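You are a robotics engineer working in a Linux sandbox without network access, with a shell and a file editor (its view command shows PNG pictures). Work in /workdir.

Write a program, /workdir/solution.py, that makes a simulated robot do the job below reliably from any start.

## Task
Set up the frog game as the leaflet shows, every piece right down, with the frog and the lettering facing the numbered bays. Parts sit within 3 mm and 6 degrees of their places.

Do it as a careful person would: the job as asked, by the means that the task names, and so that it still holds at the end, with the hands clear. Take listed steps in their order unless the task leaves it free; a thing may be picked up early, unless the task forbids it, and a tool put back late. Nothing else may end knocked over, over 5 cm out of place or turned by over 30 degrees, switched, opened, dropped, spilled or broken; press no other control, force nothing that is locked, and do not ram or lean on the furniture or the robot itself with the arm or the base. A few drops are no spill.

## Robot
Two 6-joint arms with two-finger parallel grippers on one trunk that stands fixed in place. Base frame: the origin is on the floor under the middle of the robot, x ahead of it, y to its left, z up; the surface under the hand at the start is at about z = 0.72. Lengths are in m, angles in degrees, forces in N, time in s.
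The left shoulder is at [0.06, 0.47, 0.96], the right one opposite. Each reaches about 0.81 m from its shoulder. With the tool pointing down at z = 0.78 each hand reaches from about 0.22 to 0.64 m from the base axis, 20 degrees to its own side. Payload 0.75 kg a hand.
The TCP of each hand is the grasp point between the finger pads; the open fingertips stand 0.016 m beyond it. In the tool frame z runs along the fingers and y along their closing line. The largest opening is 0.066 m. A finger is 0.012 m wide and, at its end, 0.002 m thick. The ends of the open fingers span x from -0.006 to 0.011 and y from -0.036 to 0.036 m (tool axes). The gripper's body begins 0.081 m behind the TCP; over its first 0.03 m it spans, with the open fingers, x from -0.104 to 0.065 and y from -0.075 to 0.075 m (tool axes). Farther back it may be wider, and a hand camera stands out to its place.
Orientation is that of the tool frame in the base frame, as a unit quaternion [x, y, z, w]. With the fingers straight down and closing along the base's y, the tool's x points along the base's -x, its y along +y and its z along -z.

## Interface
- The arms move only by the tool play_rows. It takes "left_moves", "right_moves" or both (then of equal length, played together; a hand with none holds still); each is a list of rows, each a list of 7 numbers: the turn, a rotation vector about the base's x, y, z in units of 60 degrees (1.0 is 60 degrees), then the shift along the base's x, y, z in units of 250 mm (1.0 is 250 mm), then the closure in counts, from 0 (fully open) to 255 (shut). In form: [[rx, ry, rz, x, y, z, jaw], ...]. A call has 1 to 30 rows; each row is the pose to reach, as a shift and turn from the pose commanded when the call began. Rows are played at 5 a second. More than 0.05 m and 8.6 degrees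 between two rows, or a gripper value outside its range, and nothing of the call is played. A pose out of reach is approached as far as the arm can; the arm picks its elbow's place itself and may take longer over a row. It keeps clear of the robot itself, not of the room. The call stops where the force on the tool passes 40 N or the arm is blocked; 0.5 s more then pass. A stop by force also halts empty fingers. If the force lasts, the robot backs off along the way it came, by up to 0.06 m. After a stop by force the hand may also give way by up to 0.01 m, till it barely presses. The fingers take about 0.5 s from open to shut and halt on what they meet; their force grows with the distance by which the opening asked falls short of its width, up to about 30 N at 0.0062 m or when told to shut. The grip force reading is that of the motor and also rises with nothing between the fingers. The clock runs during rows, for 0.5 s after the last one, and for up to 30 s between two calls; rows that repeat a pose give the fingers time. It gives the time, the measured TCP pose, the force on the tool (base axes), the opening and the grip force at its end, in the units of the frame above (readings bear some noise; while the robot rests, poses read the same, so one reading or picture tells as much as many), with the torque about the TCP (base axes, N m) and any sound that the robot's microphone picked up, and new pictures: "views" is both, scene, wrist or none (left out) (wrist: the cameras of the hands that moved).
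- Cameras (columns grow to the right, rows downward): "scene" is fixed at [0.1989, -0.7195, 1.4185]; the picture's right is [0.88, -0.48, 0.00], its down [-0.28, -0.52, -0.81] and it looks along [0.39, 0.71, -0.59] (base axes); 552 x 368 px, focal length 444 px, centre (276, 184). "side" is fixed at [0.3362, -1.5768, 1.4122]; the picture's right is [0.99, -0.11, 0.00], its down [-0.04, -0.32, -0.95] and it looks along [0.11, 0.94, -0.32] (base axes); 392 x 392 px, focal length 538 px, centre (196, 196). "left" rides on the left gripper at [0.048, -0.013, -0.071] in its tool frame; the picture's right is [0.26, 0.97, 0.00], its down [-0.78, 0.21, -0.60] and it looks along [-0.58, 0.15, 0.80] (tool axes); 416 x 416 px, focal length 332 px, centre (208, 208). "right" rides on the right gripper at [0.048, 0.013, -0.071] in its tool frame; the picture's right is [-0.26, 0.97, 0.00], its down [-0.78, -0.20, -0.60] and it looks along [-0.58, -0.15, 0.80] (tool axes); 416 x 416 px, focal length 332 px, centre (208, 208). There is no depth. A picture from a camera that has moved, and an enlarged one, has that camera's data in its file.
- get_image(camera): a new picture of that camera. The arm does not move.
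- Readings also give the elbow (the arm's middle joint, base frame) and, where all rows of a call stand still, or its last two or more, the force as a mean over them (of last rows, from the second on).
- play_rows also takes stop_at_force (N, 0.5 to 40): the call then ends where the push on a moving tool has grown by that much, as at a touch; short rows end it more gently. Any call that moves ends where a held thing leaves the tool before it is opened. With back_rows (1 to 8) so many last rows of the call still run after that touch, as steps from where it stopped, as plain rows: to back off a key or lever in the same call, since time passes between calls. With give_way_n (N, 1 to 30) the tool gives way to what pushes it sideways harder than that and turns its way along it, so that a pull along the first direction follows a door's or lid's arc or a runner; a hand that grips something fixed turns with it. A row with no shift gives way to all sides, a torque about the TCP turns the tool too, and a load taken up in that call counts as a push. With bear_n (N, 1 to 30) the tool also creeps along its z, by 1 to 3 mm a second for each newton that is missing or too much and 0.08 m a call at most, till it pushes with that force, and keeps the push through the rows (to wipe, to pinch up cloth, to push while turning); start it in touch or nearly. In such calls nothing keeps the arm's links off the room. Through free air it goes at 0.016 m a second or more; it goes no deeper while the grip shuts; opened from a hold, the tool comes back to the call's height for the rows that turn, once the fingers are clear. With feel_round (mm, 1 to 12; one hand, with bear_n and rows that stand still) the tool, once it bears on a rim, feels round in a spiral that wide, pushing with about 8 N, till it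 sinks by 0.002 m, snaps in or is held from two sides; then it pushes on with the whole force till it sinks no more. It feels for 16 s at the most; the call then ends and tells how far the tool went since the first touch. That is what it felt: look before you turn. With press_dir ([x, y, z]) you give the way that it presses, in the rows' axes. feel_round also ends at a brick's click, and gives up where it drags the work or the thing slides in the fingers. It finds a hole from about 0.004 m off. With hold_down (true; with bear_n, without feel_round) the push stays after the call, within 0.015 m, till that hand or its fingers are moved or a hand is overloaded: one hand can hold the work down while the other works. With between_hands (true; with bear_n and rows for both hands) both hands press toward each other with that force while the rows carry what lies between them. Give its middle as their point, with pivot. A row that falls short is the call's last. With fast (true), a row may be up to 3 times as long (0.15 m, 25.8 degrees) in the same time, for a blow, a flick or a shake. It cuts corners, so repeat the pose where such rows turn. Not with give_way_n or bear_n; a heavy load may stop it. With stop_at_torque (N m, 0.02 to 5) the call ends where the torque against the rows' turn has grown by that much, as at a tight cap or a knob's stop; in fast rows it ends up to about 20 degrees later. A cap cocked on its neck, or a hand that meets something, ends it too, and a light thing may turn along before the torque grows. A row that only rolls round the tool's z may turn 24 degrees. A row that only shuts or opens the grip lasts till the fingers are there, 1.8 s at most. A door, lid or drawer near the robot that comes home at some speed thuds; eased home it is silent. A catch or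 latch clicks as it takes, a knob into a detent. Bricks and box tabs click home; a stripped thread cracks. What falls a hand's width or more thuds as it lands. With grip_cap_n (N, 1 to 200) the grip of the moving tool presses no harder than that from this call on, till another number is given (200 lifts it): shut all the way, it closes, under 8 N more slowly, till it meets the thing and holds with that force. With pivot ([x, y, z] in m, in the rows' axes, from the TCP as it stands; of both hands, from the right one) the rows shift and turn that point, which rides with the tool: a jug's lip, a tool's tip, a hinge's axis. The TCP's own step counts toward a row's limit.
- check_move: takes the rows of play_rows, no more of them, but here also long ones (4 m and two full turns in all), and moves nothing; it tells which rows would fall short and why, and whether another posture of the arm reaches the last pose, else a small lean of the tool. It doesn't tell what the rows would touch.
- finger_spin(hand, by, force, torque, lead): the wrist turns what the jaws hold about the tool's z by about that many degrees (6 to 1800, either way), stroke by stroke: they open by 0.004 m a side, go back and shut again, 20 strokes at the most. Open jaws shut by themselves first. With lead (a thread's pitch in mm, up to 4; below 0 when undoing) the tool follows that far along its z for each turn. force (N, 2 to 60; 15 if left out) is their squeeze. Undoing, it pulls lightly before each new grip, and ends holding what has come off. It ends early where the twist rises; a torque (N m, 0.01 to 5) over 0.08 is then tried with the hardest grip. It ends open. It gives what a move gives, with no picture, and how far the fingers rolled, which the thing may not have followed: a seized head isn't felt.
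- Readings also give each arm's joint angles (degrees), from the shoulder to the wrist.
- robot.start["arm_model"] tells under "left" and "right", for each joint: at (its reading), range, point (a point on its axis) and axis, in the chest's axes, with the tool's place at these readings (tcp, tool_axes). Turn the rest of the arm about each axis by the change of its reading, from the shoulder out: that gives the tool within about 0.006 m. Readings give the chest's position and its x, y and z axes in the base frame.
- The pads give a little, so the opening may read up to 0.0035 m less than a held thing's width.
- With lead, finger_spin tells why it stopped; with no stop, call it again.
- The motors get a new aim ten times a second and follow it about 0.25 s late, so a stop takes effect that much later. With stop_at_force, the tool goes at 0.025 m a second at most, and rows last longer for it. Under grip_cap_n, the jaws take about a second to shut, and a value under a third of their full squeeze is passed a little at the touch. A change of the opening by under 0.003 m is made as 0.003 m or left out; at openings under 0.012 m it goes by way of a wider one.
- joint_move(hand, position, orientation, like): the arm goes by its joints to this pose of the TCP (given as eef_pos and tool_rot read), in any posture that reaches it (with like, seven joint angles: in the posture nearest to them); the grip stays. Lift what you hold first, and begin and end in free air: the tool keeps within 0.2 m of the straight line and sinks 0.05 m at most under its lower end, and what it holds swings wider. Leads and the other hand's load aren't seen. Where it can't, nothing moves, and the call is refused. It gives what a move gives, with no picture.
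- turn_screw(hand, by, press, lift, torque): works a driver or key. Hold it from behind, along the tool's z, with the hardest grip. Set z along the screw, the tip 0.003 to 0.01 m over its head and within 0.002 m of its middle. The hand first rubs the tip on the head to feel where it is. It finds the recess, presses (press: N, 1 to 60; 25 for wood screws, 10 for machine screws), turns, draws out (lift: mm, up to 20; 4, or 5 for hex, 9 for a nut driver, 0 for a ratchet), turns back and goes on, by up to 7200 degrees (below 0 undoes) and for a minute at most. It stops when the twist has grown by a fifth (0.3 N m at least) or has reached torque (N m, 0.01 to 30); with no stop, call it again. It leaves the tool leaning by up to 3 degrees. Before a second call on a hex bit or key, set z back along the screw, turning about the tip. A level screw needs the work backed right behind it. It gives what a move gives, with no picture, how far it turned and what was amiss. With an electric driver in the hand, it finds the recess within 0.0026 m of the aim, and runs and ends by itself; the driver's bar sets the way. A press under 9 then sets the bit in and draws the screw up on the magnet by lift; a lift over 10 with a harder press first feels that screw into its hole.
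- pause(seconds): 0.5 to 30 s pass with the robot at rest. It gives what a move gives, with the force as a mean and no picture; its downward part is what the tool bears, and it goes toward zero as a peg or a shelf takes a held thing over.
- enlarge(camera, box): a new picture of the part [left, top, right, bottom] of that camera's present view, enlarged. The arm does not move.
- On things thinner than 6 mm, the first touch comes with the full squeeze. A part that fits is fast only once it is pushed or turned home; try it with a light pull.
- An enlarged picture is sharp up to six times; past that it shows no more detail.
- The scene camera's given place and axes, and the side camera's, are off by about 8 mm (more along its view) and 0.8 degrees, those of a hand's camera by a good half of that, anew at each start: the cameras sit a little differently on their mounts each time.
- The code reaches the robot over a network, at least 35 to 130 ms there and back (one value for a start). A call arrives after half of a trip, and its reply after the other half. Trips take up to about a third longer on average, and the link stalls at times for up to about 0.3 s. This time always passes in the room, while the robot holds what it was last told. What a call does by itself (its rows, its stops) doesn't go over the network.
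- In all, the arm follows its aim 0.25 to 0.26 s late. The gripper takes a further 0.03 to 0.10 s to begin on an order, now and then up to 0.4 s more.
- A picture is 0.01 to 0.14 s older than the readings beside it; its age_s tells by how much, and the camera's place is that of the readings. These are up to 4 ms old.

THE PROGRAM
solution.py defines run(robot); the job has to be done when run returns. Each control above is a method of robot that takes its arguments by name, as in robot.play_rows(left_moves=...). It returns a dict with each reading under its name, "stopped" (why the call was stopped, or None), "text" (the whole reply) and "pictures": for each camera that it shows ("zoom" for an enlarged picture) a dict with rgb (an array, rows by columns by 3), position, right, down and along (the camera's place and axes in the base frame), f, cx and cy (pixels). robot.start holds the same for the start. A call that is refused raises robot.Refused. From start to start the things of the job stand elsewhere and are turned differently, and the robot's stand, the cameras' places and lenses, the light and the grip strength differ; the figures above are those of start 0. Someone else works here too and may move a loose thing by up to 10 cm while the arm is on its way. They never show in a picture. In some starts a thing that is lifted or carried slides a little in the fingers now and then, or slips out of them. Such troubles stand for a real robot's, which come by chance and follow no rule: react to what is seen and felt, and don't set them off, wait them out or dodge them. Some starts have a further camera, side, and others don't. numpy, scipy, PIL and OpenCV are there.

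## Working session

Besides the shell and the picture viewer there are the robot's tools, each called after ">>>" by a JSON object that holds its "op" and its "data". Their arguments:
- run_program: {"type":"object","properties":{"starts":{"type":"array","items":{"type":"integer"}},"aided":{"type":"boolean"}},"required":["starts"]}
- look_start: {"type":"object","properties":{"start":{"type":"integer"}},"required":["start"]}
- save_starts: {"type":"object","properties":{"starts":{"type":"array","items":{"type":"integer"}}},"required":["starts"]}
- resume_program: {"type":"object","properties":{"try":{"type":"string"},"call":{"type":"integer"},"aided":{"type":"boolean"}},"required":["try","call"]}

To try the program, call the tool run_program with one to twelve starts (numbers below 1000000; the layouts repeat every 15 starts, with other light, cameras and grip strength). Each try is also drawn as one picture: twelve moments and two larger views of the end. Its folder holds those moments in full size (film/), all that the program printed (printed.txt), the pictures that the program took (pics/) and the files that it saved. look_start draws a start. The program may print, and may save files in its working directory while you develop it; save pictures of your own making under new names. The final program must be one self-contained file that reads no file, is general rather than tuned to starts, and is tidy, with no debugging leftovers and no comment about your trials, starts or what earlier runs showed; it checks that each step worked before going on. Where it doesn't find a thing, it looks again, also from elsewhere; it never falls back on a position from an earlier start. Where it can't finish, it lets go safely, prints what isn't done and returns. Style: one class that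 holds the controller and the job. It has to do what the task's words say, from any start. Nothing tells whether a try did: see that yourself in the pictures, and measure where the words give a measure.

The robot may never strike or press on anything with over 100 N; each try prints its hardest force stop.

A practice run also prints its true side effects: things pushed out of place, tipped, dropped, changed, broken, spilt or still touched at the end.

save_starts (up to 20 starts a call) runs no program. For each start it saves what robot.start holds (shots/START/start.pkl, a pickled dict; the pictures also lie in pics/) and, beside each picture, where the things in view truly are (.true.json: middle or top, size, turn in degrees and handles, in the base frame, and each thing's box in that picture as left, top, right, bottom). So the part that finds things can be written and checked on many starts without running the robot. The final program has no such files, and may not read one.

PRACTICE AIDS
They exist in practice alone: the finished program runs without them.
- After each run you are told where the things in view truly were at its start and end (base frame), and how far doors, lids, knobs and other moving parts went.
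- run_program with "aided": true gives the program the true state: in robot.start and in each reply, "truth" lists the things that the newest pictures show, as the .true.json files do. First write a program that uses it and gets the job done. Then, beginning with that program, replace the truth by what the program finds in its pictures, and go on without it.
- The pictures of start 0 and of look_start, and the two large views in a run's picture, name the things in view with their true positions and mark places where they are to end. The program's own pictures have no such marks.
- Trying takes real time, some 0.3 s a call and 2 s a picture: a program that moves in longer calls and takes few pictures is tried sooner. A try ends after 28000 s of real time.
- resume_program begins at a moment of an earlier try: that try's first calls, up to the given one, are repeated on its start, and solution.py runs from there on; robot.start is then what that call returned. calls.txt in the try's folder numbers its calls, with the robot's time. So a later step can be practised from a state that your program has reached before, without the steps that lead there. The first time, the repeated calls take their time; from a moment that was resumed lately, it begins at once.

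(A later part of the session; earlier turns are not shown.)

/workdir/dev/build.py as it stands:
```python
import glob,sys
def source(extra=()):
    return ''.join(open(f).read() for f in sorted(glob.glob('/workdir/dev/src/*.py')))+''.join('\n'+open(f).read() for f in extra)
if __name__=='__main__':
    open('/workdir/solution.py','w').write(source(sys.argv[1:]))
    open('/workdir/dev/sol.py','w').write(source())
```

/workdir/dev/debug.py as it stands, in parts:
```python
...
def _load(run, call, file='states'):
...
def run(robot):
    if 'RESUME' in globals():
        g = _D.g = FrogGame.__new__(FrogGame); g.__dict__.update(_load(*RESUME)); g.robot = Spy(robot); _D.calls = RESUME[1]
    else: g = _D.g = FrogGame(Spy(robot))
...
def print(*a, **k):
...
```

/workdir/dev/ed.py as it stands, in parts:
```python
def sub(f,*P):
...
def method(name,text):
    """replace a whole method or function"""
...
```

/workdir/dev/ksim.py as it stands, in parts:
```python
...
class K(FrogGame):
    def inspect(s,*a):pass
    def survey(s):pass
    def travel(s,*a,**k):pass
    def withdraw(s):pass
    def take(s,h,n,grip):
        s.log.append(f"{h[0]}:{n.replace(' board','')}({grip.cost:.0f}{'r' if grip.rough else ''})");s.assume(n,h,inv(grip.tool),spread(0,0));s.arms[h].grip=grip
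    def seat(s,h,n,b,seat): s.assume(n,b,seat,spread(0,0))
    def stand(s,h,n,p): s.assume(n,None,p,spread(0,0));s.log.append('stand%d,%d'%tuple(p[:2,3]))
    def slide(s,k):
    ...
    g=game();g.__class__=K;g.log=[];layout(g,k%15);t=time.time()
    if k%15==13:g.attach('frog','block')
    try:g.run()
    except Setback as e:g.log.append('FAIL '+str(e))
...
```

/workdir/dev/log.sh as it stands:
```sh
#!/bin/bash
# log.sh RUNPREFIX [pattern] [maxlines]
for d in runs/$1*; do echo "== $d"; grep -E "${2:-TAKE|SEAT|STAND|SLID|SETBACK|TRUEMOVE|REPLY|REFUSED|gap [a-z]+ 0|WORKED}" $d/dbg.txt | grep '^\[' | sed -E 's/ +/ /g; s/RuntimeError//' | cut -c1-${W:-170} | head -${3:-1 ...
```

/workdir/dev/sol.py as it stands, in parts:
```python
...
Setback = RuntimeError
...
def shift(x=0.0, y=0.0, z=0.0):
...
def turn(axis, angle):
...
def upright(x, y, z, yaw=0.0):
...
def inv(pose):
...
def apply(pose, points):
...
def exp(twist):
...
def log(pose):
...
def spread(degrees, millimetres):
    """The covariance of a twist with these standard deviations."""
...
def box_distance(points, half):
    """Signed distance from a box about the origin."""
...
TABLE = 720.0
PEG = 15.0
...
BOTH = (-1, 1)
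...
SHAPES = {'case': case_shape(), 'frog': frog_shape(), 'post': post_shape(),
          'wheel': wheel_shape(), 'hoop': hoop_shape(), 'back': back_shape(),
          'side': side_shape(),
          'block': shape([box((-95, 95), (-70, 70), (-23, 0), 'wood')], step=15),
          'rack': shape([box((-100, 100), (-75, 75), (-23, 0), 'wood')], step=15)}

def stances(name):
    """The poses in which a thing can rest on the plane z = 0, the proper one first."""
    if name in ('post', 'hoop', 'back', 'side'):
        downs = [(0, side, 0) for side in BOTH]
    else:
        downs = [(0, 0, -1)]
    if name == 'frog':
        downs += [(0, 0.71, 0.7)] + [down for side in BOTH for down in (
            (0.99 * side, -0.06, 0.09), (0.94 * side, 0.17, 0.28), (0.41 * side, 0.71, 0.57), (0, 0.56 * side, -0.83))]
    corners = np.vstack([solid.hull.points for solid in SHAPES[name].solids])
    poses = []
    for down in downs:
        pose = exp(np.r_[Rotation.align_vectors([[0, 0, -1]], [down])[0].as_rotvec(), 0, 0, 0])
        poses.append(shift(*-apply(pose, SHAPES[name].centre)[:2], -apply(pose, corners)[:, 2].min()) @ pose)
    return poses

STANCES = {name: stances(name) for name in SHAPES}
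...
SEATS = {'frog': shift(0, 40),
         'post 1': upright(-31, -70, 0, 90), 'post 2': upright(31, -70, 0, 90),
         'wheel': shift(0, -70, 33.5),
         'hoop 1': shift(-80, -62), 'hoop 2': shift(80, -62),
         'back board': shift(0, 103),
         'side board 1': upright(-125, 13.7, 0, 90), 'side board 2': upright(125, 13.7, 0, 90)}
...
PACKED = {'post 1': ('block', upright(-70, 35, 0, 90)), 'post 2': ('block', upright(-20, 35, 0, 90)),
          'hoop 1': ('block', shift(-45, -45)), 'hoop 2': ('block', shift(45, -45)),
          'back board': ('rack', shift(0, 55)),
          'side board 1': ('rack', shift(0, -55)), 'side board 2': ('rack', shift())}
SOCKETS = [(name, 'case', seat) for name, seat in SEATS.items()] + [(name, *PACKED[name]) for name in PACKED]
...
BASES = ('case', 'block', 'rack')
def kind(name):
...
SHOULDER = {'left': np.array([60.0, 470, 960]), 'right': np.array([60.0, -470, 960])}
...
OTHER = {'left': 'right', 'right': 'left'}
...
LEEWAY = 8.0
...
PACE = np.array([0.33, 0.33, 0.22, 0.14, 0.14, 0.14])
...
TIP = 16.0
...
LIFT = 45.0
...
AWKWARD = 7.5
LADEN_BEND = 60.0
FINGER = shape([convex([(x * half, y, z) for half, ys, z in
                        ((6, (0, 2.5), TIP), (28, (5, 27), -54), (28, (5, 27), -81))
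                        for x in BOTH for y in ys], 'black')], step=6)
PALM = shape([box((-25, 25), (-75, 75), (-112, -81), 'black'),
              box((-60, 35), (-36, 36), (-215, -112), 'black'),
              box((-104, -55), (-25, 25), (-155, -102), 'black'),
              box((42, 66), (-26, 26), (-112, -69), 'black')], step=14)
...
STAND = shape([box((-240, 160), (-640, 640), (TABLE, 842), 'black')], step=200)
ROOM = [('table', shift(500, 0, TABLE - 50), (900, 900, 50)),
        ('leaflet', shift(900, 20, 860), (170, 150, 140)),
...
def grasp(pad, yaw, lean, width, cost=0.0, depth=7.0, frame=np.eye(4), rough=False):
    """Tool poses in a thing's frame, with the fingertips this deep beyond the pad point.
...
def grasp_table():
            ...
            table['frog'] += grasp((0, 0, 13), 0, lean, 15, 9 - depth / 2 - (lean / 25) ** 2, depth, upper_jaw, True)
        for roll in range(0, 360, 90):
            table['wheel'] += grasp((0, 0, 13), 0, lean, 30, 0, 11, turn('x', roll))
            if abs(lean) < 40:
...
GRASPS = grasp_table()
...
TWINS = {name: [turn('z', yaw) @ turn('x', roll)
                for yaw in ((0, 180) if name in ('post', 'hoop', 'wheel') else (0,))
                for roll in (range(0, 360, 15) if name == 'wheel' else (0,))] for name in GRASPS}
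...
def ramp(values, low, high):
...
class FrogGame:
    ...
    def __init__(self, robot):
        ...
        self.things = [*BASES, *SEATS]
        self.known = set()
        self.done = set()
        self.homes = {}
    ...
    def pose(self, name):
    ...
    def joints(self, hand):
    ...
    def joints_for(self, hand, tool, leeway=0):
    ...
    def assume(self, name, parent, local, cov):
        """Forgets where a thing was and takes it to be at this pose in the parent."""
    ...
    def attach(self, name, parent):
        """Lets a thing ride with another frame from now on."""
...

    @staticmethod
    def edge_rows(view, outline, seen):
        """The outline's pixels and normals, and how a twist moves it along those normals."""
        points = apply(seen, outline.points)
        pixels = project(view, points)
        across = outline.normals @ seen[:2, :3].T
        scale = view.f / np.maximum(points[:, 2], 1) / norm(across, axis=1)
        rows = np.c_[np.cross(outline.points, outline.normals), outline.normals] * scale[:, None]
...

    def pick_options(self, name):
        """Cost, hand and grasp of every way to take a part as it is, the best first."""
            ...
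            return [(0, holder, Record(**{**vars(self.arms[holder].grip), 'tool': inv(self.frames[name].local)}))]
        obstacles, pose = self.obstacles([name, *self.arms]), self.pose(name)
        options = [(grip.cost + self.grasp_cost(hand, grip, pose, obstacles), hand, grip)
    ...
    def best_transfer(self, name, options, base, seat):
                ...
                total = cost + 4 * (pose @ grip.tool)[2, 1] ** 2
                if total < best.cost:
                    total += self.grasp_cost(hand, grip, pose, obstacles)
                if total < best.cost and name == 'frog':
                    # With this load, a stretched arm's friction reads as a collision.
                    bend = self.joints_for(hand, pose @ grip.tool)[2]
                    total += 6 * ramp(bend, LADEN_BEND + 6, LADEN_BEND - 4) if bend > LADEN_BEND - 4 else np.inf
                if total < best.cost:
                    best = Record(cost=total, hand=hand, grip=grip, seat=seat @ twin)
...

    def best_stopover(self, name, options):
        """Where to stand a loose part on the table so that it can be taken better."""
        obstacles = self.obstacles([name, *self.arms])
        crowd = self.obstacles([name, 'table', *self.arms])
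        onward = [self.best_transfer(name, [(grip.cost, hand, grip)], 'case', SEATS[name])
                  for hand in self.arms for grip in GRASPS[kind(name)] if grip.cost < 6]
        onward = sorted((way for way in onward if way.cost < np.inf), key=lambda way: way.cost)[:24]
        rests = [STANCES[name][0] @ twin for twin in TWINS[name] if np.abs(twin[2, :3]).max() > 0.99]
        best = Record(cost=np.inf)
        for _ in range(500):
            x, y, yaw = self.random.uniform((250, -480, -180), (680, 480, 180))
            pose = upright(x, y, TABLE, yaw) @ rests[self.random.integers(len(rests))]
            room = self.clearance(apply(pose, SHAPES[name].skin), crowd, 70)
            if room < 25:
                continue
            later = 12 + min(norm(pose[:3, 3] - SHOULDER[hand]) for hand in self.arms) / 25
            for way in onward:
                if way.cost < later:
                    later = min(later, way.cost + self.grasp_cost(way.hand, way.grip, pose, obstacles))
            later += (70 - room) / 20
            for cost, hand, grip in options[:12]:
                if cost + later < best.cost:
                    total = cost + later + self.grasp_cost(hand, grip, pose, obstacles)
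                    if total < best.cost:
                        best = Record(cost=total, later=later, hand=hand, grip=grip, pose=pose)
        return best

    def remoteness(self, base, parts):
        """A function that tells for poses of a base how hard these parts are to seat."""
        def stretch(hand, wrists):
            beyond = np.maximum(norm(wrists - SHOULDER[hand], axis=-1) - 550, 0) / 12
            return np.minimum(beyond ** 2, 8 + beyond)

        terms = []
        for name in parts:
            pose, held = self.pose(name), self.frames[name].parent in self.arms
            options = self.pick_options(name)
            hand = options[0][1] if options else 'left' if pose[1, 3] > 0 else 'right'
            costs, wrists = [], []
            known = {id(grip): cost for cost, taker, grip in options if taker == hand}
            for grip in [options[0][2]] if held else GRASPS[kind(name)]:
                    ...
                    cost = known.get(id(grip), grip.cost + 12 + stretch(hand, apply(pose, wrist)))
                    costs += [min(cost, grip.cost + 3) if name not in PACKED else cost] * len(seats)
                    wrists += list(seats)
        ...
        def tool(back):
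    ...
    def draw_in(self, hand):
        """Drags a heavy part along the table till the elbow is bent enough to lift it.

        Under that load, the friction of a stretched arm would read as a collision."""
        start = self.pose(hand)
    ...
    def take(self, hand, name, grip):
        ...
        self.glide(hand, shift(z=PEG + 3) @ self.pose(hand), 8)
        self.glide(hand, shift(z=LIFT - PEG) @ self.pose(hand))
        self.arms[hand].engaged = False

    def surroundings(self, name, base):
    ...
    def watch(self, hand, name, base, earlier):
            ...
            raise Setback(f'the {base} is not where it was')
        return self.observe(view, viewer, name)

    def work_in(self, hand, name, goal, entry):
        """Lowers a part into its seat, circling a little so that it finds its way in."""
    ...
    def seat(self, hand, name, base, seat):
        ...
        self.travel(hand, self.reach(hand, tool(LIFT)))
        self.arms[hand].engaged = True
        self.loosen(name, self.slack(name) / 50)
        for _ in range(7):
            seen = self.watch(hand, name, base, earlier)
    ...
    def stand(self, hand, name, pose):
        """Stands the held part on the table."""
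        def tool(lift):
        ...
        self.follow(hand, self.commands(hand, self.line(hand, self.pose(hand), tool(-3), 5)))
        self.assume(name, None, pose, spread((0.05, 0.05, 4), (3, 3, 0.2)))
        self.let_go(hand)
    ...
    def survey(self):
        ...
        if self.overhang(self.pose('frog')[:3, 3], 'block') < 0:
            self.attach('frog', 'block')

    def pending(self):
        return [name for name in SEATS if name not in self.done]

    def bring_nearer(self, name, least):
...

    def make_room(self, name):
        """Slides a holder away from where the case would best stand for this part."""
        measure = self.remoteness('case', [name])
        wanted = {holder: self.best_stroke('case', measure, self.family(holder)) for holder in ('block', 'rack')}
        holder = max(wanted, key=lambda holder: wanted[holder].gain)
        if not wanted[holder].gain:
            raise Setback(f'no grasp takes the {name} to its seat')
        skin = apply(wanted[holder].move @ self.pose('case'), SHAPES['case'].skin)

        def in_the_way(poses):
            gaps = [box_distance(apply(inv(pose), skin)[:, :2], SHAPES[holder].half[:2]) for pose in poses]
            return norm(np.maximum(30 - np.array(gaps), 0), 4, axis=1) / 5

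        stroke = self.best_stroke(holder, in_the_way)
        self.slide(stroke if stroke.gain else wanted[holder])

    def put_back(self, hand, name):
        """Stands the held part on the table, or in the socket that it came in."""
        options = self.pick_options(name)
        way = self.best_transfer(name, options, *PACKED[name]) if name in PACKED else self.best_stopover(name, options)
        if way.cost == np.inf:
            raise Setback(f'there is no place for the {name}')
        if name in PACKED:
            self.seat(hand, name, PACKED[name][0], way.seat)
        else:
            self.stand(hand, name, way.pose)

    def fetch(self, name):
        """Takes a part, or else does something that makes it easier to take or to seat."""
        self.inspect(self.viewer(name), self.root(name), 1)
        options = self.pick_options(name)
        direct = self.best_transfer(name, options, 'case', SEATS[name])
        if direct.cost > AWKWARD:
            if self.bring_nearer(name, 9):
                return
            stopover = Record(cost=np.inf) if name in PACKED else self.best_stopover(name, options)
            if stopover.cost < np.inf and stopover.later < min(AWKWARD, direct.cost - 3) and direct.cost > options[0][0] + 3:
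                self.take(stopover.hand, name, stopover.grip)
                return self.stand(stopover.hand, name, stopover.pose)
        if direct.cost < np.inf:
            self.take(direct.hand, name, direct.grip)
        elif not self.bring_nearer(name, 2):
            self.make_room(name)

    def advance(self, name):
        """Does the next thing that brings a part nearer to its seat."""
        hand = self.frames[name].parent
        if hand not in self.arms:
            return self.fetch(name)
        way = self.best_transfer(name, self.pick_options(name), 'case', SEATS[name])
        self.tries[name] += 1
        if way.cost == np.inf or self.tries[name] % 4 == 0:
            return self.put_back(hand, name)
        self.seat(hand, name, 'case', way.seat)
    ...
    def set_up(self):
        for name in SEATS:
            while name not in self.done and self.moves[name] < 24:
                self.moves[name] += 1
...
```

```bash
cd /workdir && cat > tmp/e.py <<'E'
import sys;sys.path.insert(0,'dev')
from ed import *
method('make_room','''
    def make_room(self, name):
        """Slides away a base that keeps the hand from a part, or the case from its best place."""
        needs = {}
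        if self.pick_options(name):
            measure = self.remoteness('case', [name])
            wanted = {holder: self.best_stroke('case', measure, self.family(holder)) for holder in ('block', 'rack')}
            holder = max(wanted, key=lambda holder: wanted[holder].gain)
            if wanted[holder].gain:
                needs[holder] = apply(wanted[holder].move @ self.pose('case'), SHAPES['case'].skin)
        else:
            for base in BASES:
                for _, hand, grip in self.pick_options(name, self.family(base))[:base != self.root(name)]:
                    skin = self.arm_points(hand, self.reach(hand, self.pose(name) @ grip.tool), grip.opening)
                    needs[base] = skin[self.gaps(skin, self.obstacles([name, 'table', *self.arms]), 14) < 14]
        for base, points in needs.items():
            def in_the_way(poses):
                gaps = [box_distance(apply(inv(pose), points)[:, :2], SHAPES[base].half[:2]) for pose in poses]
                return norm(np.maximum(30 - np.array(gaps), 0), 4, axis=1) / 5

            stroke = self.best_stroke(base, in_the_way)
            if stroke.gain:
                return self.slide(stroke)
        raise Setback(f'no grasp takes the {name} to its seat')
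''')
sub('50','def pick_options(self, name):','def pick_options(self, name, ignore=()):',"obstacles, pose = self.obstacles([name, *self.arms]), self.pose(name)","obstacles, pose = self.obstacles([name, *ignore, *self.arms]), self.pose(name)")
sub('80',"""        if direct.cost > AWKWARD:
            if self.bring_nearer""","""        if not options and self.root(name) == name:
            return self.make_room(name)
        if direct.cost > AWKWARD:
            if self.bring_nearer""")
E
python3 tmp/e.py; OMP_NUM_THREADS=1 timeout 500 python3 dev/ksim.py 8 0 11 | cut -c1-700
```

```text
The game is set up.
8 [r pull case 361,-12,-104] r:frog(1) [r pull block 531,-305,-114] r:post 1(0) r:post 2(0) [l pull case 337,-147,-98] l:wheel(4) stand310,70 r:wheel(1) r:hoop 1(0) r:hoop 2(0) [r pull case 338,103,-98] l:back(0) l:side 1(0) l:side 2(0) [r push block 564,-201,-99] [r push block 568,-145,-92] {'case': 2, 'block': 15} 12
The game is set up.
0 [l pull case 356,19,14] r:frog(8r) stand279,-381 r:frog(1) r:post 1(0) r:post 2(0) r:wheel(4) r:hoop 1(0) r:hoop 2(1) l:back(0) l:side 1(0) l:side 2(0) [r push case 383,120,2] [l push case 492,115,6] {'case': 27} 11
The game is set up.
11 [l pull case 343,-8,-86] r:frog(5r) stand408,-470 r:frog(1) r:post 1(0) r:post 2(0) r:wheel(0) r:hoop 1(1) r:hoop 2(0) l:back(1) l:side 1(0) [r pull case 328,122,-97] l:side 2(0) [l push case 421,92,-113] [r push case 490,51,-99] [l push case 488,14,-96] {'case': 11} 11
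```

```bash
cd /workdir && cat > tmp/t.py <<'E'
import sys;sys.path.insert(0,'dev')
from tools import *
G=list(GRASPS['frog'])
peg=[]
for lean in range(-70,71,10):
    for yaw,w in((0,24),(90,32)): peg+=grasp((0,0,9),yaw,lean,w,4,4,turn('x',180),True)
def hand(gr):
    return np.vstack([apply(gr.tool,PALM.skin)]+[apply(gr.tool@turn('z',s)@shift(y=gr.opening/2),FINGER.skin) for s in(0,180)])
def inside(P):
    best=99
    for s in SHAPES['frog'].solids:
        best=min(best,(P@s.planes[:,:3].T+s.planes[:,3]).max(1).min())
    return best
print([(gr.width,round(inside(hand(gr)),1)) for gr in peg[::2]])
print([(gr.width,round(inside(hand(gr)),1)) for gr in G[::2]])
G+=peg
S=STANCES['frog'];ok=np.array([[apply(s,hand(gr))[:,2].min()>3 and (s@gr.tool)[2,2]<-.25 for gr in G] for s in S])
for i,s in enumerate(S):
    print(i,-s[2,:3],ok[i].sum(),[(j,dict(Counter(G[k].width for k in np.flatnonzero(ok[i]&ok[j])))) for j in (0,2,3,5,9) if (ok[i]&ok[j]).any() and j!=i])
E
python3 tmp/t.py | sed 's/np.float64//g; s/[(), ]\+/ /g'
```

```text
[ 24 2.0 32 2.0 24 1.8 32 1.8 24 1.8 32 1.8 24 2.1 32 2.1 24 2.5 32 2.5 24 3.2 32 3.2 24 4.0 32 4.0 24 5.0 32 5.0 24 4.0 32 4.0 24 3.2 32 3.2 24 2.5 32 2.5 24 2.1 32 2.1 24 1.8 32 1.8 24 1.8 32 1.8 24 2.0 32 2.0 ]
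[ 41 3.0 15 2.0 15 1.0 41 3.0 15 2.4 15 0.0 41 3.7 15 3.0 15 -0.5 41 3.3 15 3.6 15 -0.9 41 3.0 15 4.4 15 -0.8 41 2.9 15 5.2 15 -0.3 41 3.5 15 5.7 15 0.2 41 4.4 15 5.7 15 0.1 41 4.5 15 5.7 15 0.1 41 4.5 15 5.2 15 -0.3 41 4.1 15 4.4 15 -0.8 41 3.6 15 3.6 15 -0.9 41 3.1 15 3.0 15 -0.5 41 2.5 15 2.4 15 0.0 41 2.2 15 2.0 15 1.0 ]
0 [-0. -0. -1.] 80 [ 2 {15: 10} 3 {15: 10} 5 {41: 21} 9 {15: 52 41: 20} ]
1 [-0. 0.71 0.7 ] 46 [ 2 {24: 8} 3 {24: 11} ]
2 [-0.99 -0.06 0.09] 24 [ 0 {15: 10} 3 {15: 14 24: 10} 9 {15: 14} ]
3 [-0.94 0.17 0.28] 27 [ 0 {15: 10} 2 {15: 14 24: 10} 9 {15: 14} ]
4 [-0.41 0.71 0.57] 37 [ 2 {24: 10} 3 {24: 13} ]
5 [-0. -0.56 -0.83] 22 [ 0 {41: 21} 9 {41: 13} ]
6 [ 0.99 -0.06 0.09] 24 [ 0 {15: 10} 9 {15: 14} ]
7 [0.94 0.17 0.28] 27 [ 0 {15: 10} 9 {15: 14} ]
8 [0.41 0.71 0.57] 37 [ 3 {24: 3} ]
9 [-0. 0.56 -0.83] 81 [ 0 {15: 52 41: 20} 2 {15: 14} 3 {15: 14} 5 {41: 13} ]
```

```bash
cd /workdir && cat > tmp/e.py <<'E'
import sys;sys.path.insert(0,'dev')
from ed import *
method('stances','''
def stances(name):
    """The poses in which a thing can rest on the plane z = 0, the steadiest first."""
    flat = [(0, -1, 0), (0, 1, 0)]
    frog = [(x * side, y, z) for x, y, z in ((0.99, -0.06, 0.09), (0.94, 0.17, 0.28), (0.41, 0.71, 0.57))
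            for side in BOTH] + [(0, 0.62, 0.79), (0, 0.56, -0.83), (0, -0.56, -0.83)]
    downs = {'frog': [(0, 0, -1), *frog], 'post': [*flat, (1, 0, 0)], 'back': flat, 'side': flat,
             'hoop': [(0, side, 0.06) for side in BOTH]}.get(name, [(0, 0, -1)])
    corners = np.vstack([solid.hull.points for solid in SHAPES[name].solids])
    poses = []
    for down in downs:
        pose = exp(np.r_[Rotation.align_vectors([[0, 0, -1]], [down])[0].as_rotvec(), 0, 0, 0])
        poses.append(shift(*-apply(pose, SHAPES[name].centre)[:2], -apply(pose, corners)[:, 2].min()) @ pose)
    return poses
''')
sub('20',"        for roll in range(0, 360, 90):\n","""        table['frog'] += grasp((0, 0, 9), 0, lean, 24, 2, 4, turn('x', 180), True)
        for side in BOTH if abs(lean) <= 50 else ():
            # A part that lies flat is taken with the fingertips just over the table.
            depth = (3.2 - 6 * abs(np.sin(np.radians(lean)))) / np.cos(np.radians(lean))
            table['post'] += grasp((0, 0, 0), 90, lean, 22, 3, depth, shift(z=30) @ turn('x', 90 * side))
            table['hoop'] += grasp((0, 0, -0.7), 90, lean, 50, 3, depth, shift(z=23) @ turn('x', 90 * side))
        for roll in range(0, 360, 90):
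""","shift(500, 0, TABLE - 50), (900, 900, 50)","shift(500, 0, TABLE - 53), (900, 900, 50)")
method('best_stopover','''
    def best_stopover(self, name, options):
        """Where to set a part down on the table so that it can be taken better."""
        obstacles = self.obstacles([name, *self.arms])
        crowd = self.obstacles([name, 'table', *self.arms])
        onward = []
        for hand, grip in product(self.arms, GRASPS[kind(name)]):
            if not grip.rough:
                onward.append((self.best_transfer(name, [(grip.cost, hand, grip)], 'case', SEATS[name]).cost, hand, grip))
            elif grip.tool[2, 2] < -0.4:
                onward.append((16 + grip.cost + 10 * grip.tool[2, 2], hand, grip))
        onward.sort(key=lambda way: way[0])

        def outlook(pose, enough):
            least = 30 + min(norm(pose[:3, 3] - SHOULDER[hand]) for hand in self.arms) / 25
            for cost, hand, grip in onward:
                if cost < min(least, enough):
                    least = min(least, cost + self.grasp_cost(hand, grip, pose, obstacles))
            return least

        rests = [stance @ twin for stance in STANCES[kind(name)][:3]
                 for twin in TWINS[kind(name)] if np.abs(twin[2, :3]).max() > 0.99]
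        best, now = Record(cost=np.inf, later=np.inf, gain=0), outlook(self.pose(name), np.inf)
        for _ in range(1500):
            x, y, yaw = self.random.uniform((250, -480, -180), (680, 480, 180))
            pose = upright(x, y, TABLE, yaw) @ rests[self.random.integers(len(rests))]
            room = self.clearance(apply(pose, SHAPES[kind(name)].skin), crowd, 70)
            later = None
            for cost, hand, grip in options[:12] if room > 25 else ():
                ends = [self.joints_for(hand, place @ grip.tool, LEEWAY) for place in (self.pose(name), pose)]
                if any(joints is None for joints in ends):
                    continue
                cost += (70 - room) / 20 + np.abs(ends[1] - ends[0]) @ PACE / 15 + self.load_cost(name, ends[1])
                if cost < best.cost and later is None:
                    later = outlook(pose, best.cost - options[0][0])
                if cost < best.cost and cost + later < best.cost:
                    cost += later + self.grasp_cost(hand, grip, pose, obstacles)
                    if cost < best.cost:
                        best = Record(cost=cost, later=later, gain=now - later, hand=hand, grip=grip, pose=pose)
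        return best

    def is_loose(self, name):
        return self.frames[name].parent is None or name not in PACKED or self.pose(name)[2, 2] < 0.9
''')
sub('50',"""                if total < best.cost and name == 'frog':
                    # With this load, a stretched arm's friction reads as a collision.
                    bend = self.joints_for(hand, pose @ grip.tool)[2]
                    total += 6 * ramp(bend, LADEN_BEND + 6, LADEN_BEND - 4) if bend > LADEN_BEND - 4 else np.inf
""","""                if total < best.cost:
                    total += self.load_cost(name, self.joints_for(hand, pose @ grip.tool))
""","""    def pick_options(""","""    @staticmethod
    def load_cost(name, joints):
        \"\"\"Under the frog's weight, the friction of a stretched arm reads as a collision.\"\"\"
        spare = joints[2] - LADEN_BEND if name == 'frog' else np.inf
        return 6 * ramp(spare, 6, -4) if spare > -4 else np.inf

    def pick_options(""","if name not in PACKED else cost","if self.is_loose(name) else cost")
sub('70','''lift it.

        Under that load, the friction of a stretched arm would read as a collision."""''','lift it."""',
"self.assume(name, None, pose, spread((0.05, 0.05, 4), (3, 3, 0.2)))","self.assume(name, None, pose, spread((0.05, 0.05, 4), (3, 3, 0.2)) if pose[2, 2] > 0.99 else spread(4, 3))",
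'"""Stands the held part on the table."""','"""Sets the held part down on the table."""')
method('put_back','''
    def put_back(self, hand, name):
        """Puts the held part in the socket that it came in, or else on the table."""
        options = self.pick_options(name)
        if name in PACKED:
            way = self.best_transfer(name, options, *PACKED[name])
            if way.cost < np.inf:
                return self.seat(hand, name, PACKED[name][0], way.seat)
        way = self.best_stopover(name, options)
        if way.cost == np.inf:
            raise Setback(f'there is no place for the {name}')
        self.stand(hand, name, way.pose)
''')
method('fetch','''
    def fetch(self, name):
        """Takes a part, or else does something that makes it easier to take or to seat."""
        self.inspect(self.viewer(name), self.root(name), 1)
        options = self.pick_options(name)
        if self.is_loose(name) and not options:
            return self.make_room(name)
        direct = self.best_transfer(name, options, 'case', SEATS[name])
        if direct.cost > AWKWARD and self.bring_nearer(name, 9):
            return
        if direct.cost > AWKWARD and self.is_loose(name) and direct.cost > options[0][0] + 3:
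            stopover = self.best_stopover(name, options)
            if stopover.gain > 3 and (stopover.later < AWKWARD or direct.cost == np.inf):
                self.take(stopover.hand, name, stopover.grip)
                return self.stand(stopover.hand, name, stopover.pose)
        if direct.cost < np.inf:
            self.take(direct.hand, name, direct.grip)
        elif not self.bring_nearer(name, 2):
            self.make_room(name)
''')
E
python3 tmp/e.py
cat > dev/kdrop.py <<'E'
# kinematic test of dropped parts: args part count seed
from tools import *
a=sys.argv[1:];sys.argv=sys.argv[:1]
from ksim import K
rng=np.random.default_rng(int(a[2]));n=a[0]
for i in range(int(a[1])):
    g=game();g.__class__=K;g.log=[];layout(g,5);t=time.time()
    for p in SEATS:
        if p==n:break
        g.assume(p,'case',SEATS[p],spread(0,0));g.done.add(p)
    while True:
        k=rng.integers(len(STANCES[kind(n)]));P=upright(*rng.uniform((280,-450),(700,-50)),720,rng.uniform(0,360))@STANCES[kind(n)][k]
        if g.clearance(apply(P,SHAPES[kind(n)].skin),g.obstacles([n,'table',*g.arms]))>5:break
    g.assume(n,None,P,spread(0,0))
    try:
        for _ in range(9):
            if n not in g.done:g.advance(n)
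    except Setback as e:g.log.append('FAIL')
    print(k,P[:2,3].round(),n in g.done,' '.join(g.log),round(time.time()-t),flush=True)
E
export OMP_NUM_THREADS=1; timeout 280 python3 dev/kdrop.py frog 12 0 > tmp/k1.txt 2>&1 & (timeout 140 python3 dev/kdrop.py 'post 2' 6 0;timeout 140 python3 dev/kdrop.py 'hoop 1' 6 0) > tmp/k2.txt 2>&1; wait; cut -c1-260 tmp/k1.txt tmp/k2.txt
```

```text
6 [620. -57.] False FAIL 0
0 [ 566. -196.] True r:frog(1) 0
3 [ 530. -156.] True r:frog(8r) stand262,-240 r:frog(5r) stand652,-446 r:frog(1) 7
5 [ 401. -212.] False FAIL 7
3 [ 632. -375.] True r:frog(8r) stand648,-332 r:frog(1) 3
8 [ 314. -323.] True r:frog(1) 0
8 [ 618. -369.] True r:frog(1) 0
5 [ 702. -312.] False FAIL 0
5 [ 679. -300.] False FAIL 0
0 [ 591. -160.] True r:frog(1) 0
9 [ 686. -369.] False FAIL 0
3 [ 628. -228.] True r:frog(5r) stand648,-332 r:frog(1) 3
1 [612. -73.] False FAIL 0
0 [ 572. -202.] True r:post 2(3) stand629,-489 r:post 2(4) 5
1 [ 563. -163.] True r:post 2(4) 1
2 [ 352. -159.] True [r pull case 380,31,5] r:post 2(6) 2
0 [ 417. -228.] True r:post 2(3) stand632,-411 r:post 2(4) 5
1 [ 383. -214.] True r:post 2(3) stand268,-257 r:post 2(4) 5
1 [609. -69.] False FAIL 0
0 [ 575. -206.] False r:hoop 1(4) stand250,-468 FAIL 5
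0 [ 540. -190.] False r:hoop 1(4) stand282,-283 r:hoop 1(3) stand242,-444 FAIL 7
1 [ 386. -218.] False r:hoop 1(3) stand262,-497 FAIL 6
0 [ 625. -340.] False r:hoop 1(3) stand237,-354 FAIL 5
1 [ 321. -328.] False FAIL 3
```

```bash
cd /workdir && cat > tmp/e.py <<'E'
import sys;sys.path.insert(0,'dev')
from ed import *
sub('20',"        table['frog'] += grasp((0, 0, 9), 0, lean, 24, 2, 4, turn('x', 180), True)\n","""        for yaw, width in ((0, 24), (90, 32)):
            table['frog'] += grasp((0, 0, 9), yaw, lean, width, 2, 4, turn('x', 180), True)
""")
method('best_stopover','''
    def free_sockets(self, name):
        """The empty sockets that a part fits."""
        taken = [self.pose(part)[:3, 3] for part in SEATS if part in self.known and self.frames[part].parent in BASES]
        return [(base, seat) for part, base, seat in SOCKETS if kind(part) == kind(name)
                and all(norm(apply(self.pose(base), seat[:3, 3]) - place) > 10 for place in taken)]

    def stopovers(self, name):
        """Places for a part, each as a base or None, a pose in it and a cost."""
        twins = TWINS[kind(name)]
        if name in PACKED:
            yield from ((base, seat @ twin, 0) for base, seat in self.free_sockets(name) for twin in twins)
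        crowd = self.obstacles([name, 'table', *self.arms])
        rests = [stance @ twin for stance in STANCES[kind(name)][:3] for twin in twins if np.abs(twin[2, :3]).max() > 0.99]
        for _ in range(1500 * self.is_loose(name)):
            x, y, yaw = self.random.uniform((250, -480, -180), (680, 480, 180))
            pose = upright(x, y, TABLE, yaw) @ rests[self.random.integers(len(rests))]
            room = self.clearance(apply(pose, SHAPES[kind(name)].skin), crowd, 70)
            if room > 25:
                yield None, pose, (70 - room) / 20

    def best_stopover(self, name, options):
        """Where to put a part so that it can be taken better, by the same hand or the other."""
        obstacles = self.obstacles([name, *self.arms])
        onward = []
        for hand, grip in product(self.arms, GRASPS[kind(name)]):
            costs = [self.best_transfer(name, [(grip.cost, hand, grip)], *place).cost
                     for place in [('case', SEATS[name]), *self.free_sockets(name)]]
            righting = grip.cost + 10 * grip.tool[2, 2] if grip.rough and grip.tool[2, 2] < -0.4 else min(costs)
            onward.append((min(costs[0], 16 + righting), hand, grip))
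        onward.sort(key=lambda way: way[0])

        def outlook(pose, enough):
            least = 30 + min(norm(pose[:3, 3] - SHOULDER[hand]) for hand in self.arms) / 25
            for cost, hand, grip in onward:
                if cost < min(least, enough):
                    least = min(least, cost + self.grasp_cost(hand, grip, pose, obstacles))
            return least

        best, now = Record(cost=np.inf, later=np.inf, gain=0), outlook(self.pose(name), np.inf)
        for base, local, crowding in self.stopovers(name):
            pose, later = self.pose(base) @ local, None
            for cost, hand, grip in options if base else options[:12]:
                ends = [self.joints_for(hand, place @ grip.tool, LEEWAY) for place in (self.pose(name), pose)]
                if any(joints is None for joints in ends):
                    continue
                cost += crowding + np.abs(ends[1] - ends[0]) @ PACE / 15 + self.load_cost(name, ends[1])
                if cost < best.cost and later is None:
                    later = outlook(pose, best.cost - options[0][0])
                if cost < best.cost and cost + later < best.cost:
                    cost += later + self.grasp_cost(hand, grip, pose, obstacles)
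                    if cost < best.cost:
                        best = Record(cost=cost, later=later, gain=now - later, hand=hand, grip=grip, base=base, seat=local)
        return best
''')
method('is_loose','''
    def is_loose(self, name):
        return self.frames[name].parent not in BASES or name not in PACKED or self.pose(name)[2, 2] < 0.9
''')
method('put_back','''
    def put_down(self, name, way):
        if way.cost == np.inf:
            raise Setback(f'there is no place for the {name}')
        if way.base:
            self.seat(way.hand, name, way.base, way.seat)
        else:
            self.stand(way.hand, name, way.seat)
''')
sub('80',"if direct.cost > AWKWARD and self.is_loose(name) and direct.cost > options[0][0] + 3:","if options and direct.cost > max(AWKWARD, options[0][0] + 3):",
"return self.stand(stopover.hand, name, stopover.pose)","return self.put_down(name, stopover)",
"""        way = self.best_transfer(name, self.pick_options(name), 'case', SEATS[name])
""","""        options = self.pick_options(name)
        way = self.best_transfer(name, options, 'case', SEATS[name])
""","return self.put_back(hand, name)","return self.put_down(name, self.best_stopover(name, options))",
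"return [name for name in SEATS if name not in self.done]","return [name for name in self.order if name not in self.done]",
"""        for name in SEATS:
            while name""","""        for name in self.order:
            while name""",
"""            self.attach('frog', 'block')
""","""            self.attach('frog', 'block')
        # Of two like parts, the one with the farther seat goes in first.
        self.order.sort(key=lambda name: (list(GRASPS).index(kind(name)), -norm(
            (self.pose('case') @ SEATS[name])[:3, 3] - SHOULDER[self.viewer(name)])))
""")
sub('30',"        self.known = set()\n","        self.order = list(SEATS)\n        self.known = set()\n")
E
python3 tmp/e.py
python3 - <<'E'
s=open('/workdir/dev/ksim.py').read()
s=s.replace("    def survey(s):pass\n","    def seek(s,*a):pass\n").replace("def seat(s,h,n,b,seat): s.assume(n,b,seat,spread(0,0))","def seat(s,h,n,b,seat): s.assume(n,b,seat,spread(0,0));s.log+=['via '+b]*int(b!='case' or norm((seat-SEATS[n])[:3,3])>1)").replace("    if k%15==13:g.attach('frog','block')\n","")
open('/workdir/dev/ksim.py','w').write(s)
s=open('/workdir/dev/debug.py').read()
s=s.replace("g.__dict__.update(_load(*RESUME));","g.__dict__.update({**dict(order=list(SEATS),done=set(),failures=Counter(),moves=Counter(),tries=Counter()),**_load(*RESUME)});")
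open('/workdir/dev/debug.py','w').write(s)
E
export OMP_NUM_THREADS=1; timeout 500 python3 dev/ksim.py 0 1 2 3 4 5 6 7 8 9 10 11 12 13 14 > tmp/k1.txt 2>&1 & (timeout 240 python3 dev/kdrop.py frog 12 0;timeout 240 python3 dev/kdrop.py 'hoop 1' 6 0) > tmp/k2.txt 2>&1; wait; grep -v "set up" tmp/k1.txt | sed -E 's/ (pull|push) / \1/g; s/[lr]:([a-z]+)( [12])?\([0-4]\) //g'| cut -c1-330; cut -c1-130 tmp/k2.txt
```

```text
0 [l pullcase 356,19,14] r:frog(8r) stand281,-312 [r pushcase 383,120,2] [l pushcase 492,115,6] {'case': 27} 13
1 [l pullcase 357,-110,112] [l pullrack 523,423,-85] [l pullcase 346,138,107] [l pushrack 642,427,-82] [l pushcase 393,31,102] [l pushcase 444,-55,102] [l pushcase 481,-58,96] {'case': 19, 'rack': 133} 10
2 [r pullcase 488,-12,-93] [l pullcase 410,-27,-89] [r pullcase 334,66,-101] [l pushcase 424,26,-116] [l pushcase 526,-9,-105] {'case': 16} 11
3 [l pullcase 350,-14,12] r:frog(5r) stand625,-391 [r pushcase 417,-1,15] [r pushcase 521,47,23] {'case': 35} 12
4 [l pullcase 343,47,-174] r:wheel(5) via case [l pushcase 381,58,-175] {'case': 5} 8
5 l:back(6) [l pullcase 367,180,-16] [l pushcase 376,62,-12] [l pushcase 381,-17,3] {'case': 10} 5
6 [l pullcase 360,37,-160] [l pullcase 356,14,-164] [l pullrack 555,419,-106] [l pullcase 330,110,-179] [l pushrack 671,387,-107] [l pushcase 444,92,172] [l pushcase 483,94,178] {'case': 15, 'rack': 25} 13
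7 [l pullcase 467,38,-94] [r pullcase 354,115,-113] [l pushcase 449,94,-97] [l pushcase 547,54,-103] {'case': 18} 6
8 [r pullcase 361,-12,-104] [r pullblock 531,-305,-114] [l pullcase 337,-147,-98] stand571,157 [r pullcase 338,103,-98] [r pushblock 564,-201,-99] [r pushblock 568,-145,-92] {'case': 2, 'block': 15} 16
9 [r pullcase 420,123,66] [l pullcase 317,105,86] [l pullcase 305,87,90] stand291,-121 via case [l pushcase 400,105,107] [l pushcase 496,111,90] [l pushcase 554,101,93] {'case': 4} 17
10 [l pullcase 347,37,175] r:frog(5r) stand360,-472 [r pushblock 526,-254,-114] [r pullcase 364,-39,161] [r pullcase 339,87,-175] [l pullrack 557,426,-108] [l pushrack 587,428,-107] [r pushblock 529,-207,-108] [l pushcase 454,120,-177] {'case': 13, 'block': 103, 'rack': 6} 26
11 [l pullcase 343,-8,-86] r:frog(5r) stand625,-391 [r pullcase 328,122,-97] [l pushcase 421,92,-113] [r pushcase 490,51,-99] [l pushcase 488,14,-96] {'case': 11} 12
12 [l pullcase 322,28,-89] [l pullcase 315,127,-92] [l pushcase 337,50,-92] [l pushcase 380,56,-97] {'case': 2} 8
13 [r pullcase 412,-93,17] [r pushcase 367,-28,20] [r pushcase 425,-40,18] [r pushcase 473,-34,20] [l pushcase 496,-65,22] {'case': 3} 10
14 [l pullcase 351,62,-73] stand553,-381 [l pullcase 392,122,-88] [l pushcase 487,88,-103] [l pushcase 512,72,-104] {'case': 8} 11
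6 [620. -57.] False FAIL 0
0 [ 566. -196.] True r:frog(1) 0
3 [ 530. -156.] True r:frog(8r) stand262,-240 r:frog(5r) stand652,-446 r:frog(1) 7
5 [ 401. -212.] False FAIL 8
3 [ 632. -375.] True r:frog(8r) stand648,-332 r:frog(1) 3
8 [ 314. -323.] True r:frog(1) 0
8 [ 618. -369.] True r:frog(1) 0
5 [ 702. -312.] False FAIL 7
5 [ 679. -300.] False FAIL 7
0 [ 591. -160.] True r:frog(1) 0
9 [ 686. -369.] False FAIL 0
3 [ 628. -228.] True r:frog(5r) stand648,-332 r:frog(1) 3
1 [609. -69.] False FAIL 0
0 [ 575. -206.] True r:hoop 1(3) stand589,-445 r:hoop 1(6) via block r:hoop 1(0) 8
0 [ 540. -190.] True r:hoop 1(3) stand589,-445 r:hoop 1(6) via block r:hoop 1(0) 7
1 [ 386. -218.] True r:hoop 1(3) stand609,-457 r:hoop 1(6) via block r:hoop 1(0) 8
0 [ 625. -340.] True r:hoop 1(4) via block r:hoop 1(0) 3
1 [ 321. -328.] True r:hoop 1(3) stand268,-232 r:hoop 1(4) via block r:hoop 1(0) 8
```

```bash
cd /workdir && cat > tmp/e.py <<'E'
import sys;sys.path.insert(0,'dev')
from ed import *
sub('50',"""            for cost, hand, grip in options if base else options[:12]:
                ends = [self.joints_for(hand, place @ grip.tool, LEEWAY) for place in (self.pose(name), pose)]
                if any(joints is None for joints in ends):
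                    continue
                cost += crowding + np.abs(ends[1] - ends[0]) @ PACE / 15 + self.load_cost(name, ends[1])
""","""            for (cost, hand, grip), start in zip(options, starts):
                tool = pose @ grip.tool
                joints = self.joints_for(hand, tool) if cost < best.cost and tool[2, 2] < -0.2 else None
                if joints is None:
                    continue
                cost += crowding + np.abs(joints - start) @ PACE / 15 + self.load_cost(name, joints)
""","""        best, now = Record(""","""        starts = [self.reach(hand, self.pose(name) @ grip.tool) for _, hand, grip in options]
        best, now = Record(""")
E
python3 tmp/e.py; export OMP_NUM_THREADS=1; timeout 500 python3 dev/kdrop.py frog 12 0 > tmp/k1.txt 2>&1 & timeout 500 python3 dev/kdrop.py frog 12 1 > tmp/k2.txt 2>&1; wait; cut -c1-130 tmp/k1.txt tmp/k2.txt
cat > dev/x5.py <<'E'
RESUME=('028_start150',82,'states')
def experiment(g):
    def frog():
        for _ in range(8):
            if 'frog' not in g.done: g.advance('frog')
    g.persist(frog,3,g.take_stock)
E
python3 dev/build.py dev/debug.py dev/x5.py
```

```text
6 [620. -57.] False FAIL 0
0 [ 566. -196.] True r:frog(1) 0
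3 [ 530. -156.] True r:frog(8r) stand262,-240 r:frog(5r) stand652,-446 r:frog(1) 7
5 [ 401. -212.] False FAIL 7
3 [ 632. -375.] True r:frog(8r) stand648,-332 r:frog(1) 4
8 [ 314. -323.] True r:frog(1) 0
8 [ 618. -369.] True r:frog(1) 0
5 [ 702. -312.] False FAIL 7
5 [ 679. -300.] False FAIL 7
0 [ 591. -160.] True r:frog(1) 0
9 [ 686. -369.] False FAIL 0
3 [ 628. -228.] True r:frog(5r) stand648,-332 r:frog(1) 3
4 [ 651. -382.] True r:frog(8r) stand624,-349 r:frog(5r) stand668,-410 r:frog(1) 7
2 [ 582. -264.] True r:frog(8r) stand624,-349 r:frog(5r) stand668,-410 r:frog(1) 7
1 [ 524. -164.] True r:frog(8r) stand262,-240 r:frog(5r) stand652,-446 r:frog(1) 7
7 [ 303. -216.] False FAIL 6
5 [ 522. -149.] False FAIL 7
5 [ 594. -128.] False FAIL 7
8 [ 623. -384.] True r:frog(1) 0
2 [ 670. -112.] False FAIL 0
2 [ 617. -364.] True r:frog(8r) stand624,-349 r:frog(5r) stand668,-410 r:frog(1) 7
1 [ 521. -470.] True r:frog(8r) stand262,-240 r:frog(5r) stand652,-446 r:frog(1) 7
4 [644. -71.] True r:frog(5r) stand250,-349 r:frog(1) 3
7 [ 594. -167.] False FAIL 6
```

>>> {"op": "resume_program", "data": {"try": "028_start150", "call": 82, "aided": true}}

```text
start 150: the program ran to its end; ended at 724 s after 173 calls; force stops 0; side effects: frog frog is still touched; picture: runs/029_start150/film.png
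truly, at the start (base frame, m): frog game case middle [0.503, 0.09, 0.751], turned 3.0 degrees; back board middle [0.582, 0.418, 0.795], turned -75.0 degrees; side board middle [0.529, 0.404, 0.778], turned -75.0 degrees; side board middle [0.476, 0.389, 0.778], turned -75.0 degrees; brass hoop middle [0.443, -0.202, 0.763], turned -108.0 degrees; mill post middle [0.527, -0.203, 0.758], turned -108.0 degrees; brass hoop middle [0.416, -0.288, 0.763], turned -108.0 degrees; mill post middle [0.512, -0.25, 0.758], turned -108.0 degrees; mill wheel middle [0.53, -0.09, 0.735], turned -174.0 degrees; iron frog middle [0.779, -0.27, 0.765], turned 12.0 degrees; fittings block middle [0.472, -0.259, 0.731], turned -108.0 degrees; board rack middle [0.529, 0.404, 0.731], turned -75.0 degrees
truly, at the end (base frame, m): frog game case middle [0.368, 0.023, 0.751], turned 14.0 degrees; back board middle [0.582, 0.418, 0.795], turned -75.0 degrees; side board middle [0.529, 0.404, 0.778], turned -75.0 degrees; side board middle [0.476, 0.389, 0.778], turned -75.0 degrees; brass hoop middle [0.443, -0.202, 0.763], turned -108.0 degrees; mill post middle [0.527, -0.203, 0.758], turned -108.0 degrees; brass hoop middle [0.416, -0.288, 0.763], turned -108.0 degrees; mill post middle [0.512, -0.25, 0.758], turned -108.0 degrees; mill wheel middle [0.53, -0.09, 0.735], turned -174.0 degrees; iron frog middle [0.291, -0.311, 0.813], turned 15.0 degrees; fittings block middle [0.472, -0.259, 0.731], turned -108.0 degrees
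calls 255 pics 37 cpu 42
```

```bash
cd /workdir; W=170 dev/log.sh 029 'TAKE|STAND|SEAT|SETBACK|REPLY|gap [a-z]+ 0|TRUEMOVE|obs.*left frog|DISCOVER' 36
```

```text
== runs/029_start150
[84 230s] TAKE right frog w 24 cost 3.44 z [ 0.47 -0.54 -0.7 ] (632.8,-424.9,764.7 y-96.4)
[91 249s] gap right 0 23.8
[93 256s] STAND right frog (293.7,-437.6,748.3 y-84.0)
[97 272s] obs #4 left frog True 0.87/119.0 [ 0.7 0.5 -0.8 0.1 -1.3 2.4] err [-3.8 -3.2 -0.1] yaw 2.3 tilt 96 0.1s
[105 292s] TRUEMOVE frog [ 283. -407. 789.] [ 285. -409. 745.] -75.0 96
[105 292s] TAKE right frog w 15 cost 5.0 z [-0.07 -0.72 -0.69] (294.4,-438.5,750.5 y-75.9)
[113 315s] gap right 0 14.9
[115 322s] STAND right frog (347.3,-421.4,735.0 y-115.5)
[119 336s] obs #8 left frog False 0.23/53.4 0.24/50.4 [10.6 1.6 2.7 -1.1 7.8 11.9] err [18.8 19. -9.3] yaw -41.9 tilt 38 0.1s
[127 360s] TRUEMOVE frog [ 326. -437. 823.] [ 429. -409. 745.] -5.0 129
[128 360s] DISCOVER #10 right frog True err [-4.7 -3.3 -0.4] yaw -0.2 tilt 129 2.3s
[130 366s] TAKE right frog w 24 cost 4.56 z [ 0.27 0.49 -0.83] (432.1,-438.0,760.4 y-5.4)
[137 385s] gap right 0 23.8
[139 392s] STAND right frog (401.0,-455.1,748.3 y-47.0)
[142 403s] obs #14 left frog True 0.84/105.0 [-0.7 0.4 0.4 -0.6 -0.4 0.2] err [-5.3 -3.8 0.9] yaw 1.7 tilt 94 0.0s
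[150 421s] TRUEMOVE frog [ 377. -438. 791.] [ 378. -440. 745.] -38.0 96
[150 421s] TAKE right frog w 15 cost 5.0 z [ 0.33 -0.49 -0.8 ] (400.9,-456.0,749.6 y-32.7)
[159 450s] gap right 0 14.9
[161 457s] STAND right frog (627.6,-364.1,735.0 y-35.6)
[165 472s] obs #18 left frog False 0.21/87.2 0.30/87.4 [ 0.9 -28.9 -24.5 46.2 -12.4 12.6] err [-21.7 20. -9.3] yaw -43.5 tilt 37 0.1s
[173 492s] TRUEMOVE frog [ 647. -389. 818.] [ 619. -329. 746.] 145.0 95
[174 492s] DISCOVER #20 right frog True err [-3.9 -4.3 -0.7] yaw 1.3 tilt 95 2.8s
[176 501s] TAKE right frog w 15 cost 5.0 z [ 0.38 -0.23 -0.9 ] (627.6,-361.2,748.4 y141.9)
[184 524s] gap right 0 14.9
[186 531s] STAND right frog (373.2,-469.3,735.0 y144.1)
[191 550s] obs #24 left frog False 0.17/91.6 0.46/85.4 [ -4.3 30.8 31.3 -45.8 -12.7 8.4] err [-29. 5. -4.9] yaw -35.0 tilt 30 0.1s
[199 570s] TRUEMOVE frog [ 406. -470. 819.] [ 351. -423. 744.] -37.0 129
[200 570s] DISCOVER #26 right frog True err [-4.9 -3.1 0.4] yaw -0.4 tilt 129 3.4s
[202 579s] TAKE right frog w 24 cost 7.76 z [-0.22 0.59 -0.77] (323.4,-440.3,760.4 y-37.4)
[210 600s] gap right 0 23.8
[212 607s] STAND right frog (328.4,-395.7,748.3 y-29.5)
[216 622s] obs #30 left frog True 0.93/66.2 [ 0. -0.1 0.6 -0.4 -0.3 0.1] err [-4.8 -4. 0.7] yaw -6.2 tilt 95 0.0s
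[224 641s] TRUEMOVE frog [ 351. -415. 789.] [ 354. -414. 746.] -21.0 95
[224 641s] TAKE right frog w 15 cost 5.0 z [-0.7 0.18 -0.69] (329.2,-394.8,748.1 y-8.5)
[231 660s] gap right 0 14.9
[233 667s] STAND right frog (284.1,-313.8,735.0 y13.6)
```

```bash
cd /workdir && cat > tmp/e.py <<'E'
import sys;sys.path.insert(0,'dev')
from ed import *
sub('50',"""        for _ in range(1500 * self.is_loose(name)):
            x, y, yaw = self.random.uniform((250, -480, -180), (680, 480, 180))
            pose = upright(x, y, TABLE, yaw) @ rests[self.random.integers(len(rests))]
            room = self.clearance(apply(pose, SHAPES[kind(name)].skin), crowd, 70)
            if room > 25:
                yield None, pose, (70 - room) / 20
""","""        for spot in self.random.uniform((250, -480, TABLE), (680, 480, TABLE), (2000 * self.is_loose(name), 3)):
            room = self.clearance(spot[None], crowd, 200) - norm(SHAPES[kind(name)].half[:2])
            for yaw in self.random.uniform(0, 360, 8 * (room > 25)):
                yield None, upright(*spot, yaw) @ self.random.choice(rests), 2 * ramp(room, 70, 25)
""","""        for base, local, crowding in self.stopovers(name):
""","""        for count, (base, local, crowding) in enumerate(self.stopovers(name)):
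            if count > 1200 and best.gain > 3:
                break
""")
sub('70',"""        return self.observe(view, viewer, name)

""","""        seen = self.observe(view, viewer, name)
        return self.find_swung(view, hand, name) if seen is False else seen

    def find_swung(self, view, hand, name):
        \"\"\"Seeks a part that has swung between the pads.\"\"\"
        pinch, camera = self.pose(hand) @ shift(z=TIP - 4), self.pose(OTHER[hand] + ' camera')
        poses = [pinch @ turn('y', angle) @ inv(pinch) @ self.pose(name) for angle in range(-84, 85, 12)]
        fits = [self.align(view, camera, pose, self.members(name), self.slack(name) + spread(3, 4)) for pose in poses]
        fit, pose = max(zip(fits, poses), key=lambda trial: trial[0].matched)
        if fit.score < 0.65:
            return False
        self.assume(name, hand, inv(self.pose(hand)) @ pose @ exp(fit.twist), self.slack(name) + spread(2, 3))
        return self.observe(view, OTHER[hand], name)

    def check_hold(self, hand, name):
        \"\"\"Looks how a part sits in the fingers, and breaks off if it has swung.\"\"\"
        before, earlier = self.frames[name].local, []
        for _ in range(4):
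            seen = self.watch(hand, name, None, earlier)
            if seen:
                break
        if seen is False or np.degrees(norm(log(inv(before) @ self.frames[name].local)[:3])) > 12:
            raise Setback(f'the {name} has turned in the fingers')

""","""        self.arms[hand].engaged = True
        self.watch(hand, name, None, [])
""","""        self.check_hold(hand, name)
        self.arms[hand].engaged = True
""","""        self.glide(hand, shift(z=LIFT - PEG) @ self.pose(hand))
        self.arms[hand].engaged = False
""","""        # A frog that lay on its side may come to hang from its jaw.
        hangs = name == 'frog' and abs(self.pose(name)[2, 0]) > 0.8
        self.glide(hand, shift(z=LIFT - PEG + 30 * hangs) @ self.pose(hand))
        self.arms[hand].engaged = False
        if hangs:
            self.check_hold(hand, name)
""")
E
python3 tmp/e.py; export OMP_NUM_THREADS=1; timeout 500 python3 dev/kdrop.py frog 12 1 > tmp/k2.txt 2>&1 &
sed -i "s/frog,3,/frog,5,/" dev/x5.py;python3 dev/build.py dev/debug.py dev/x5.py
```

```text
(no output)
```

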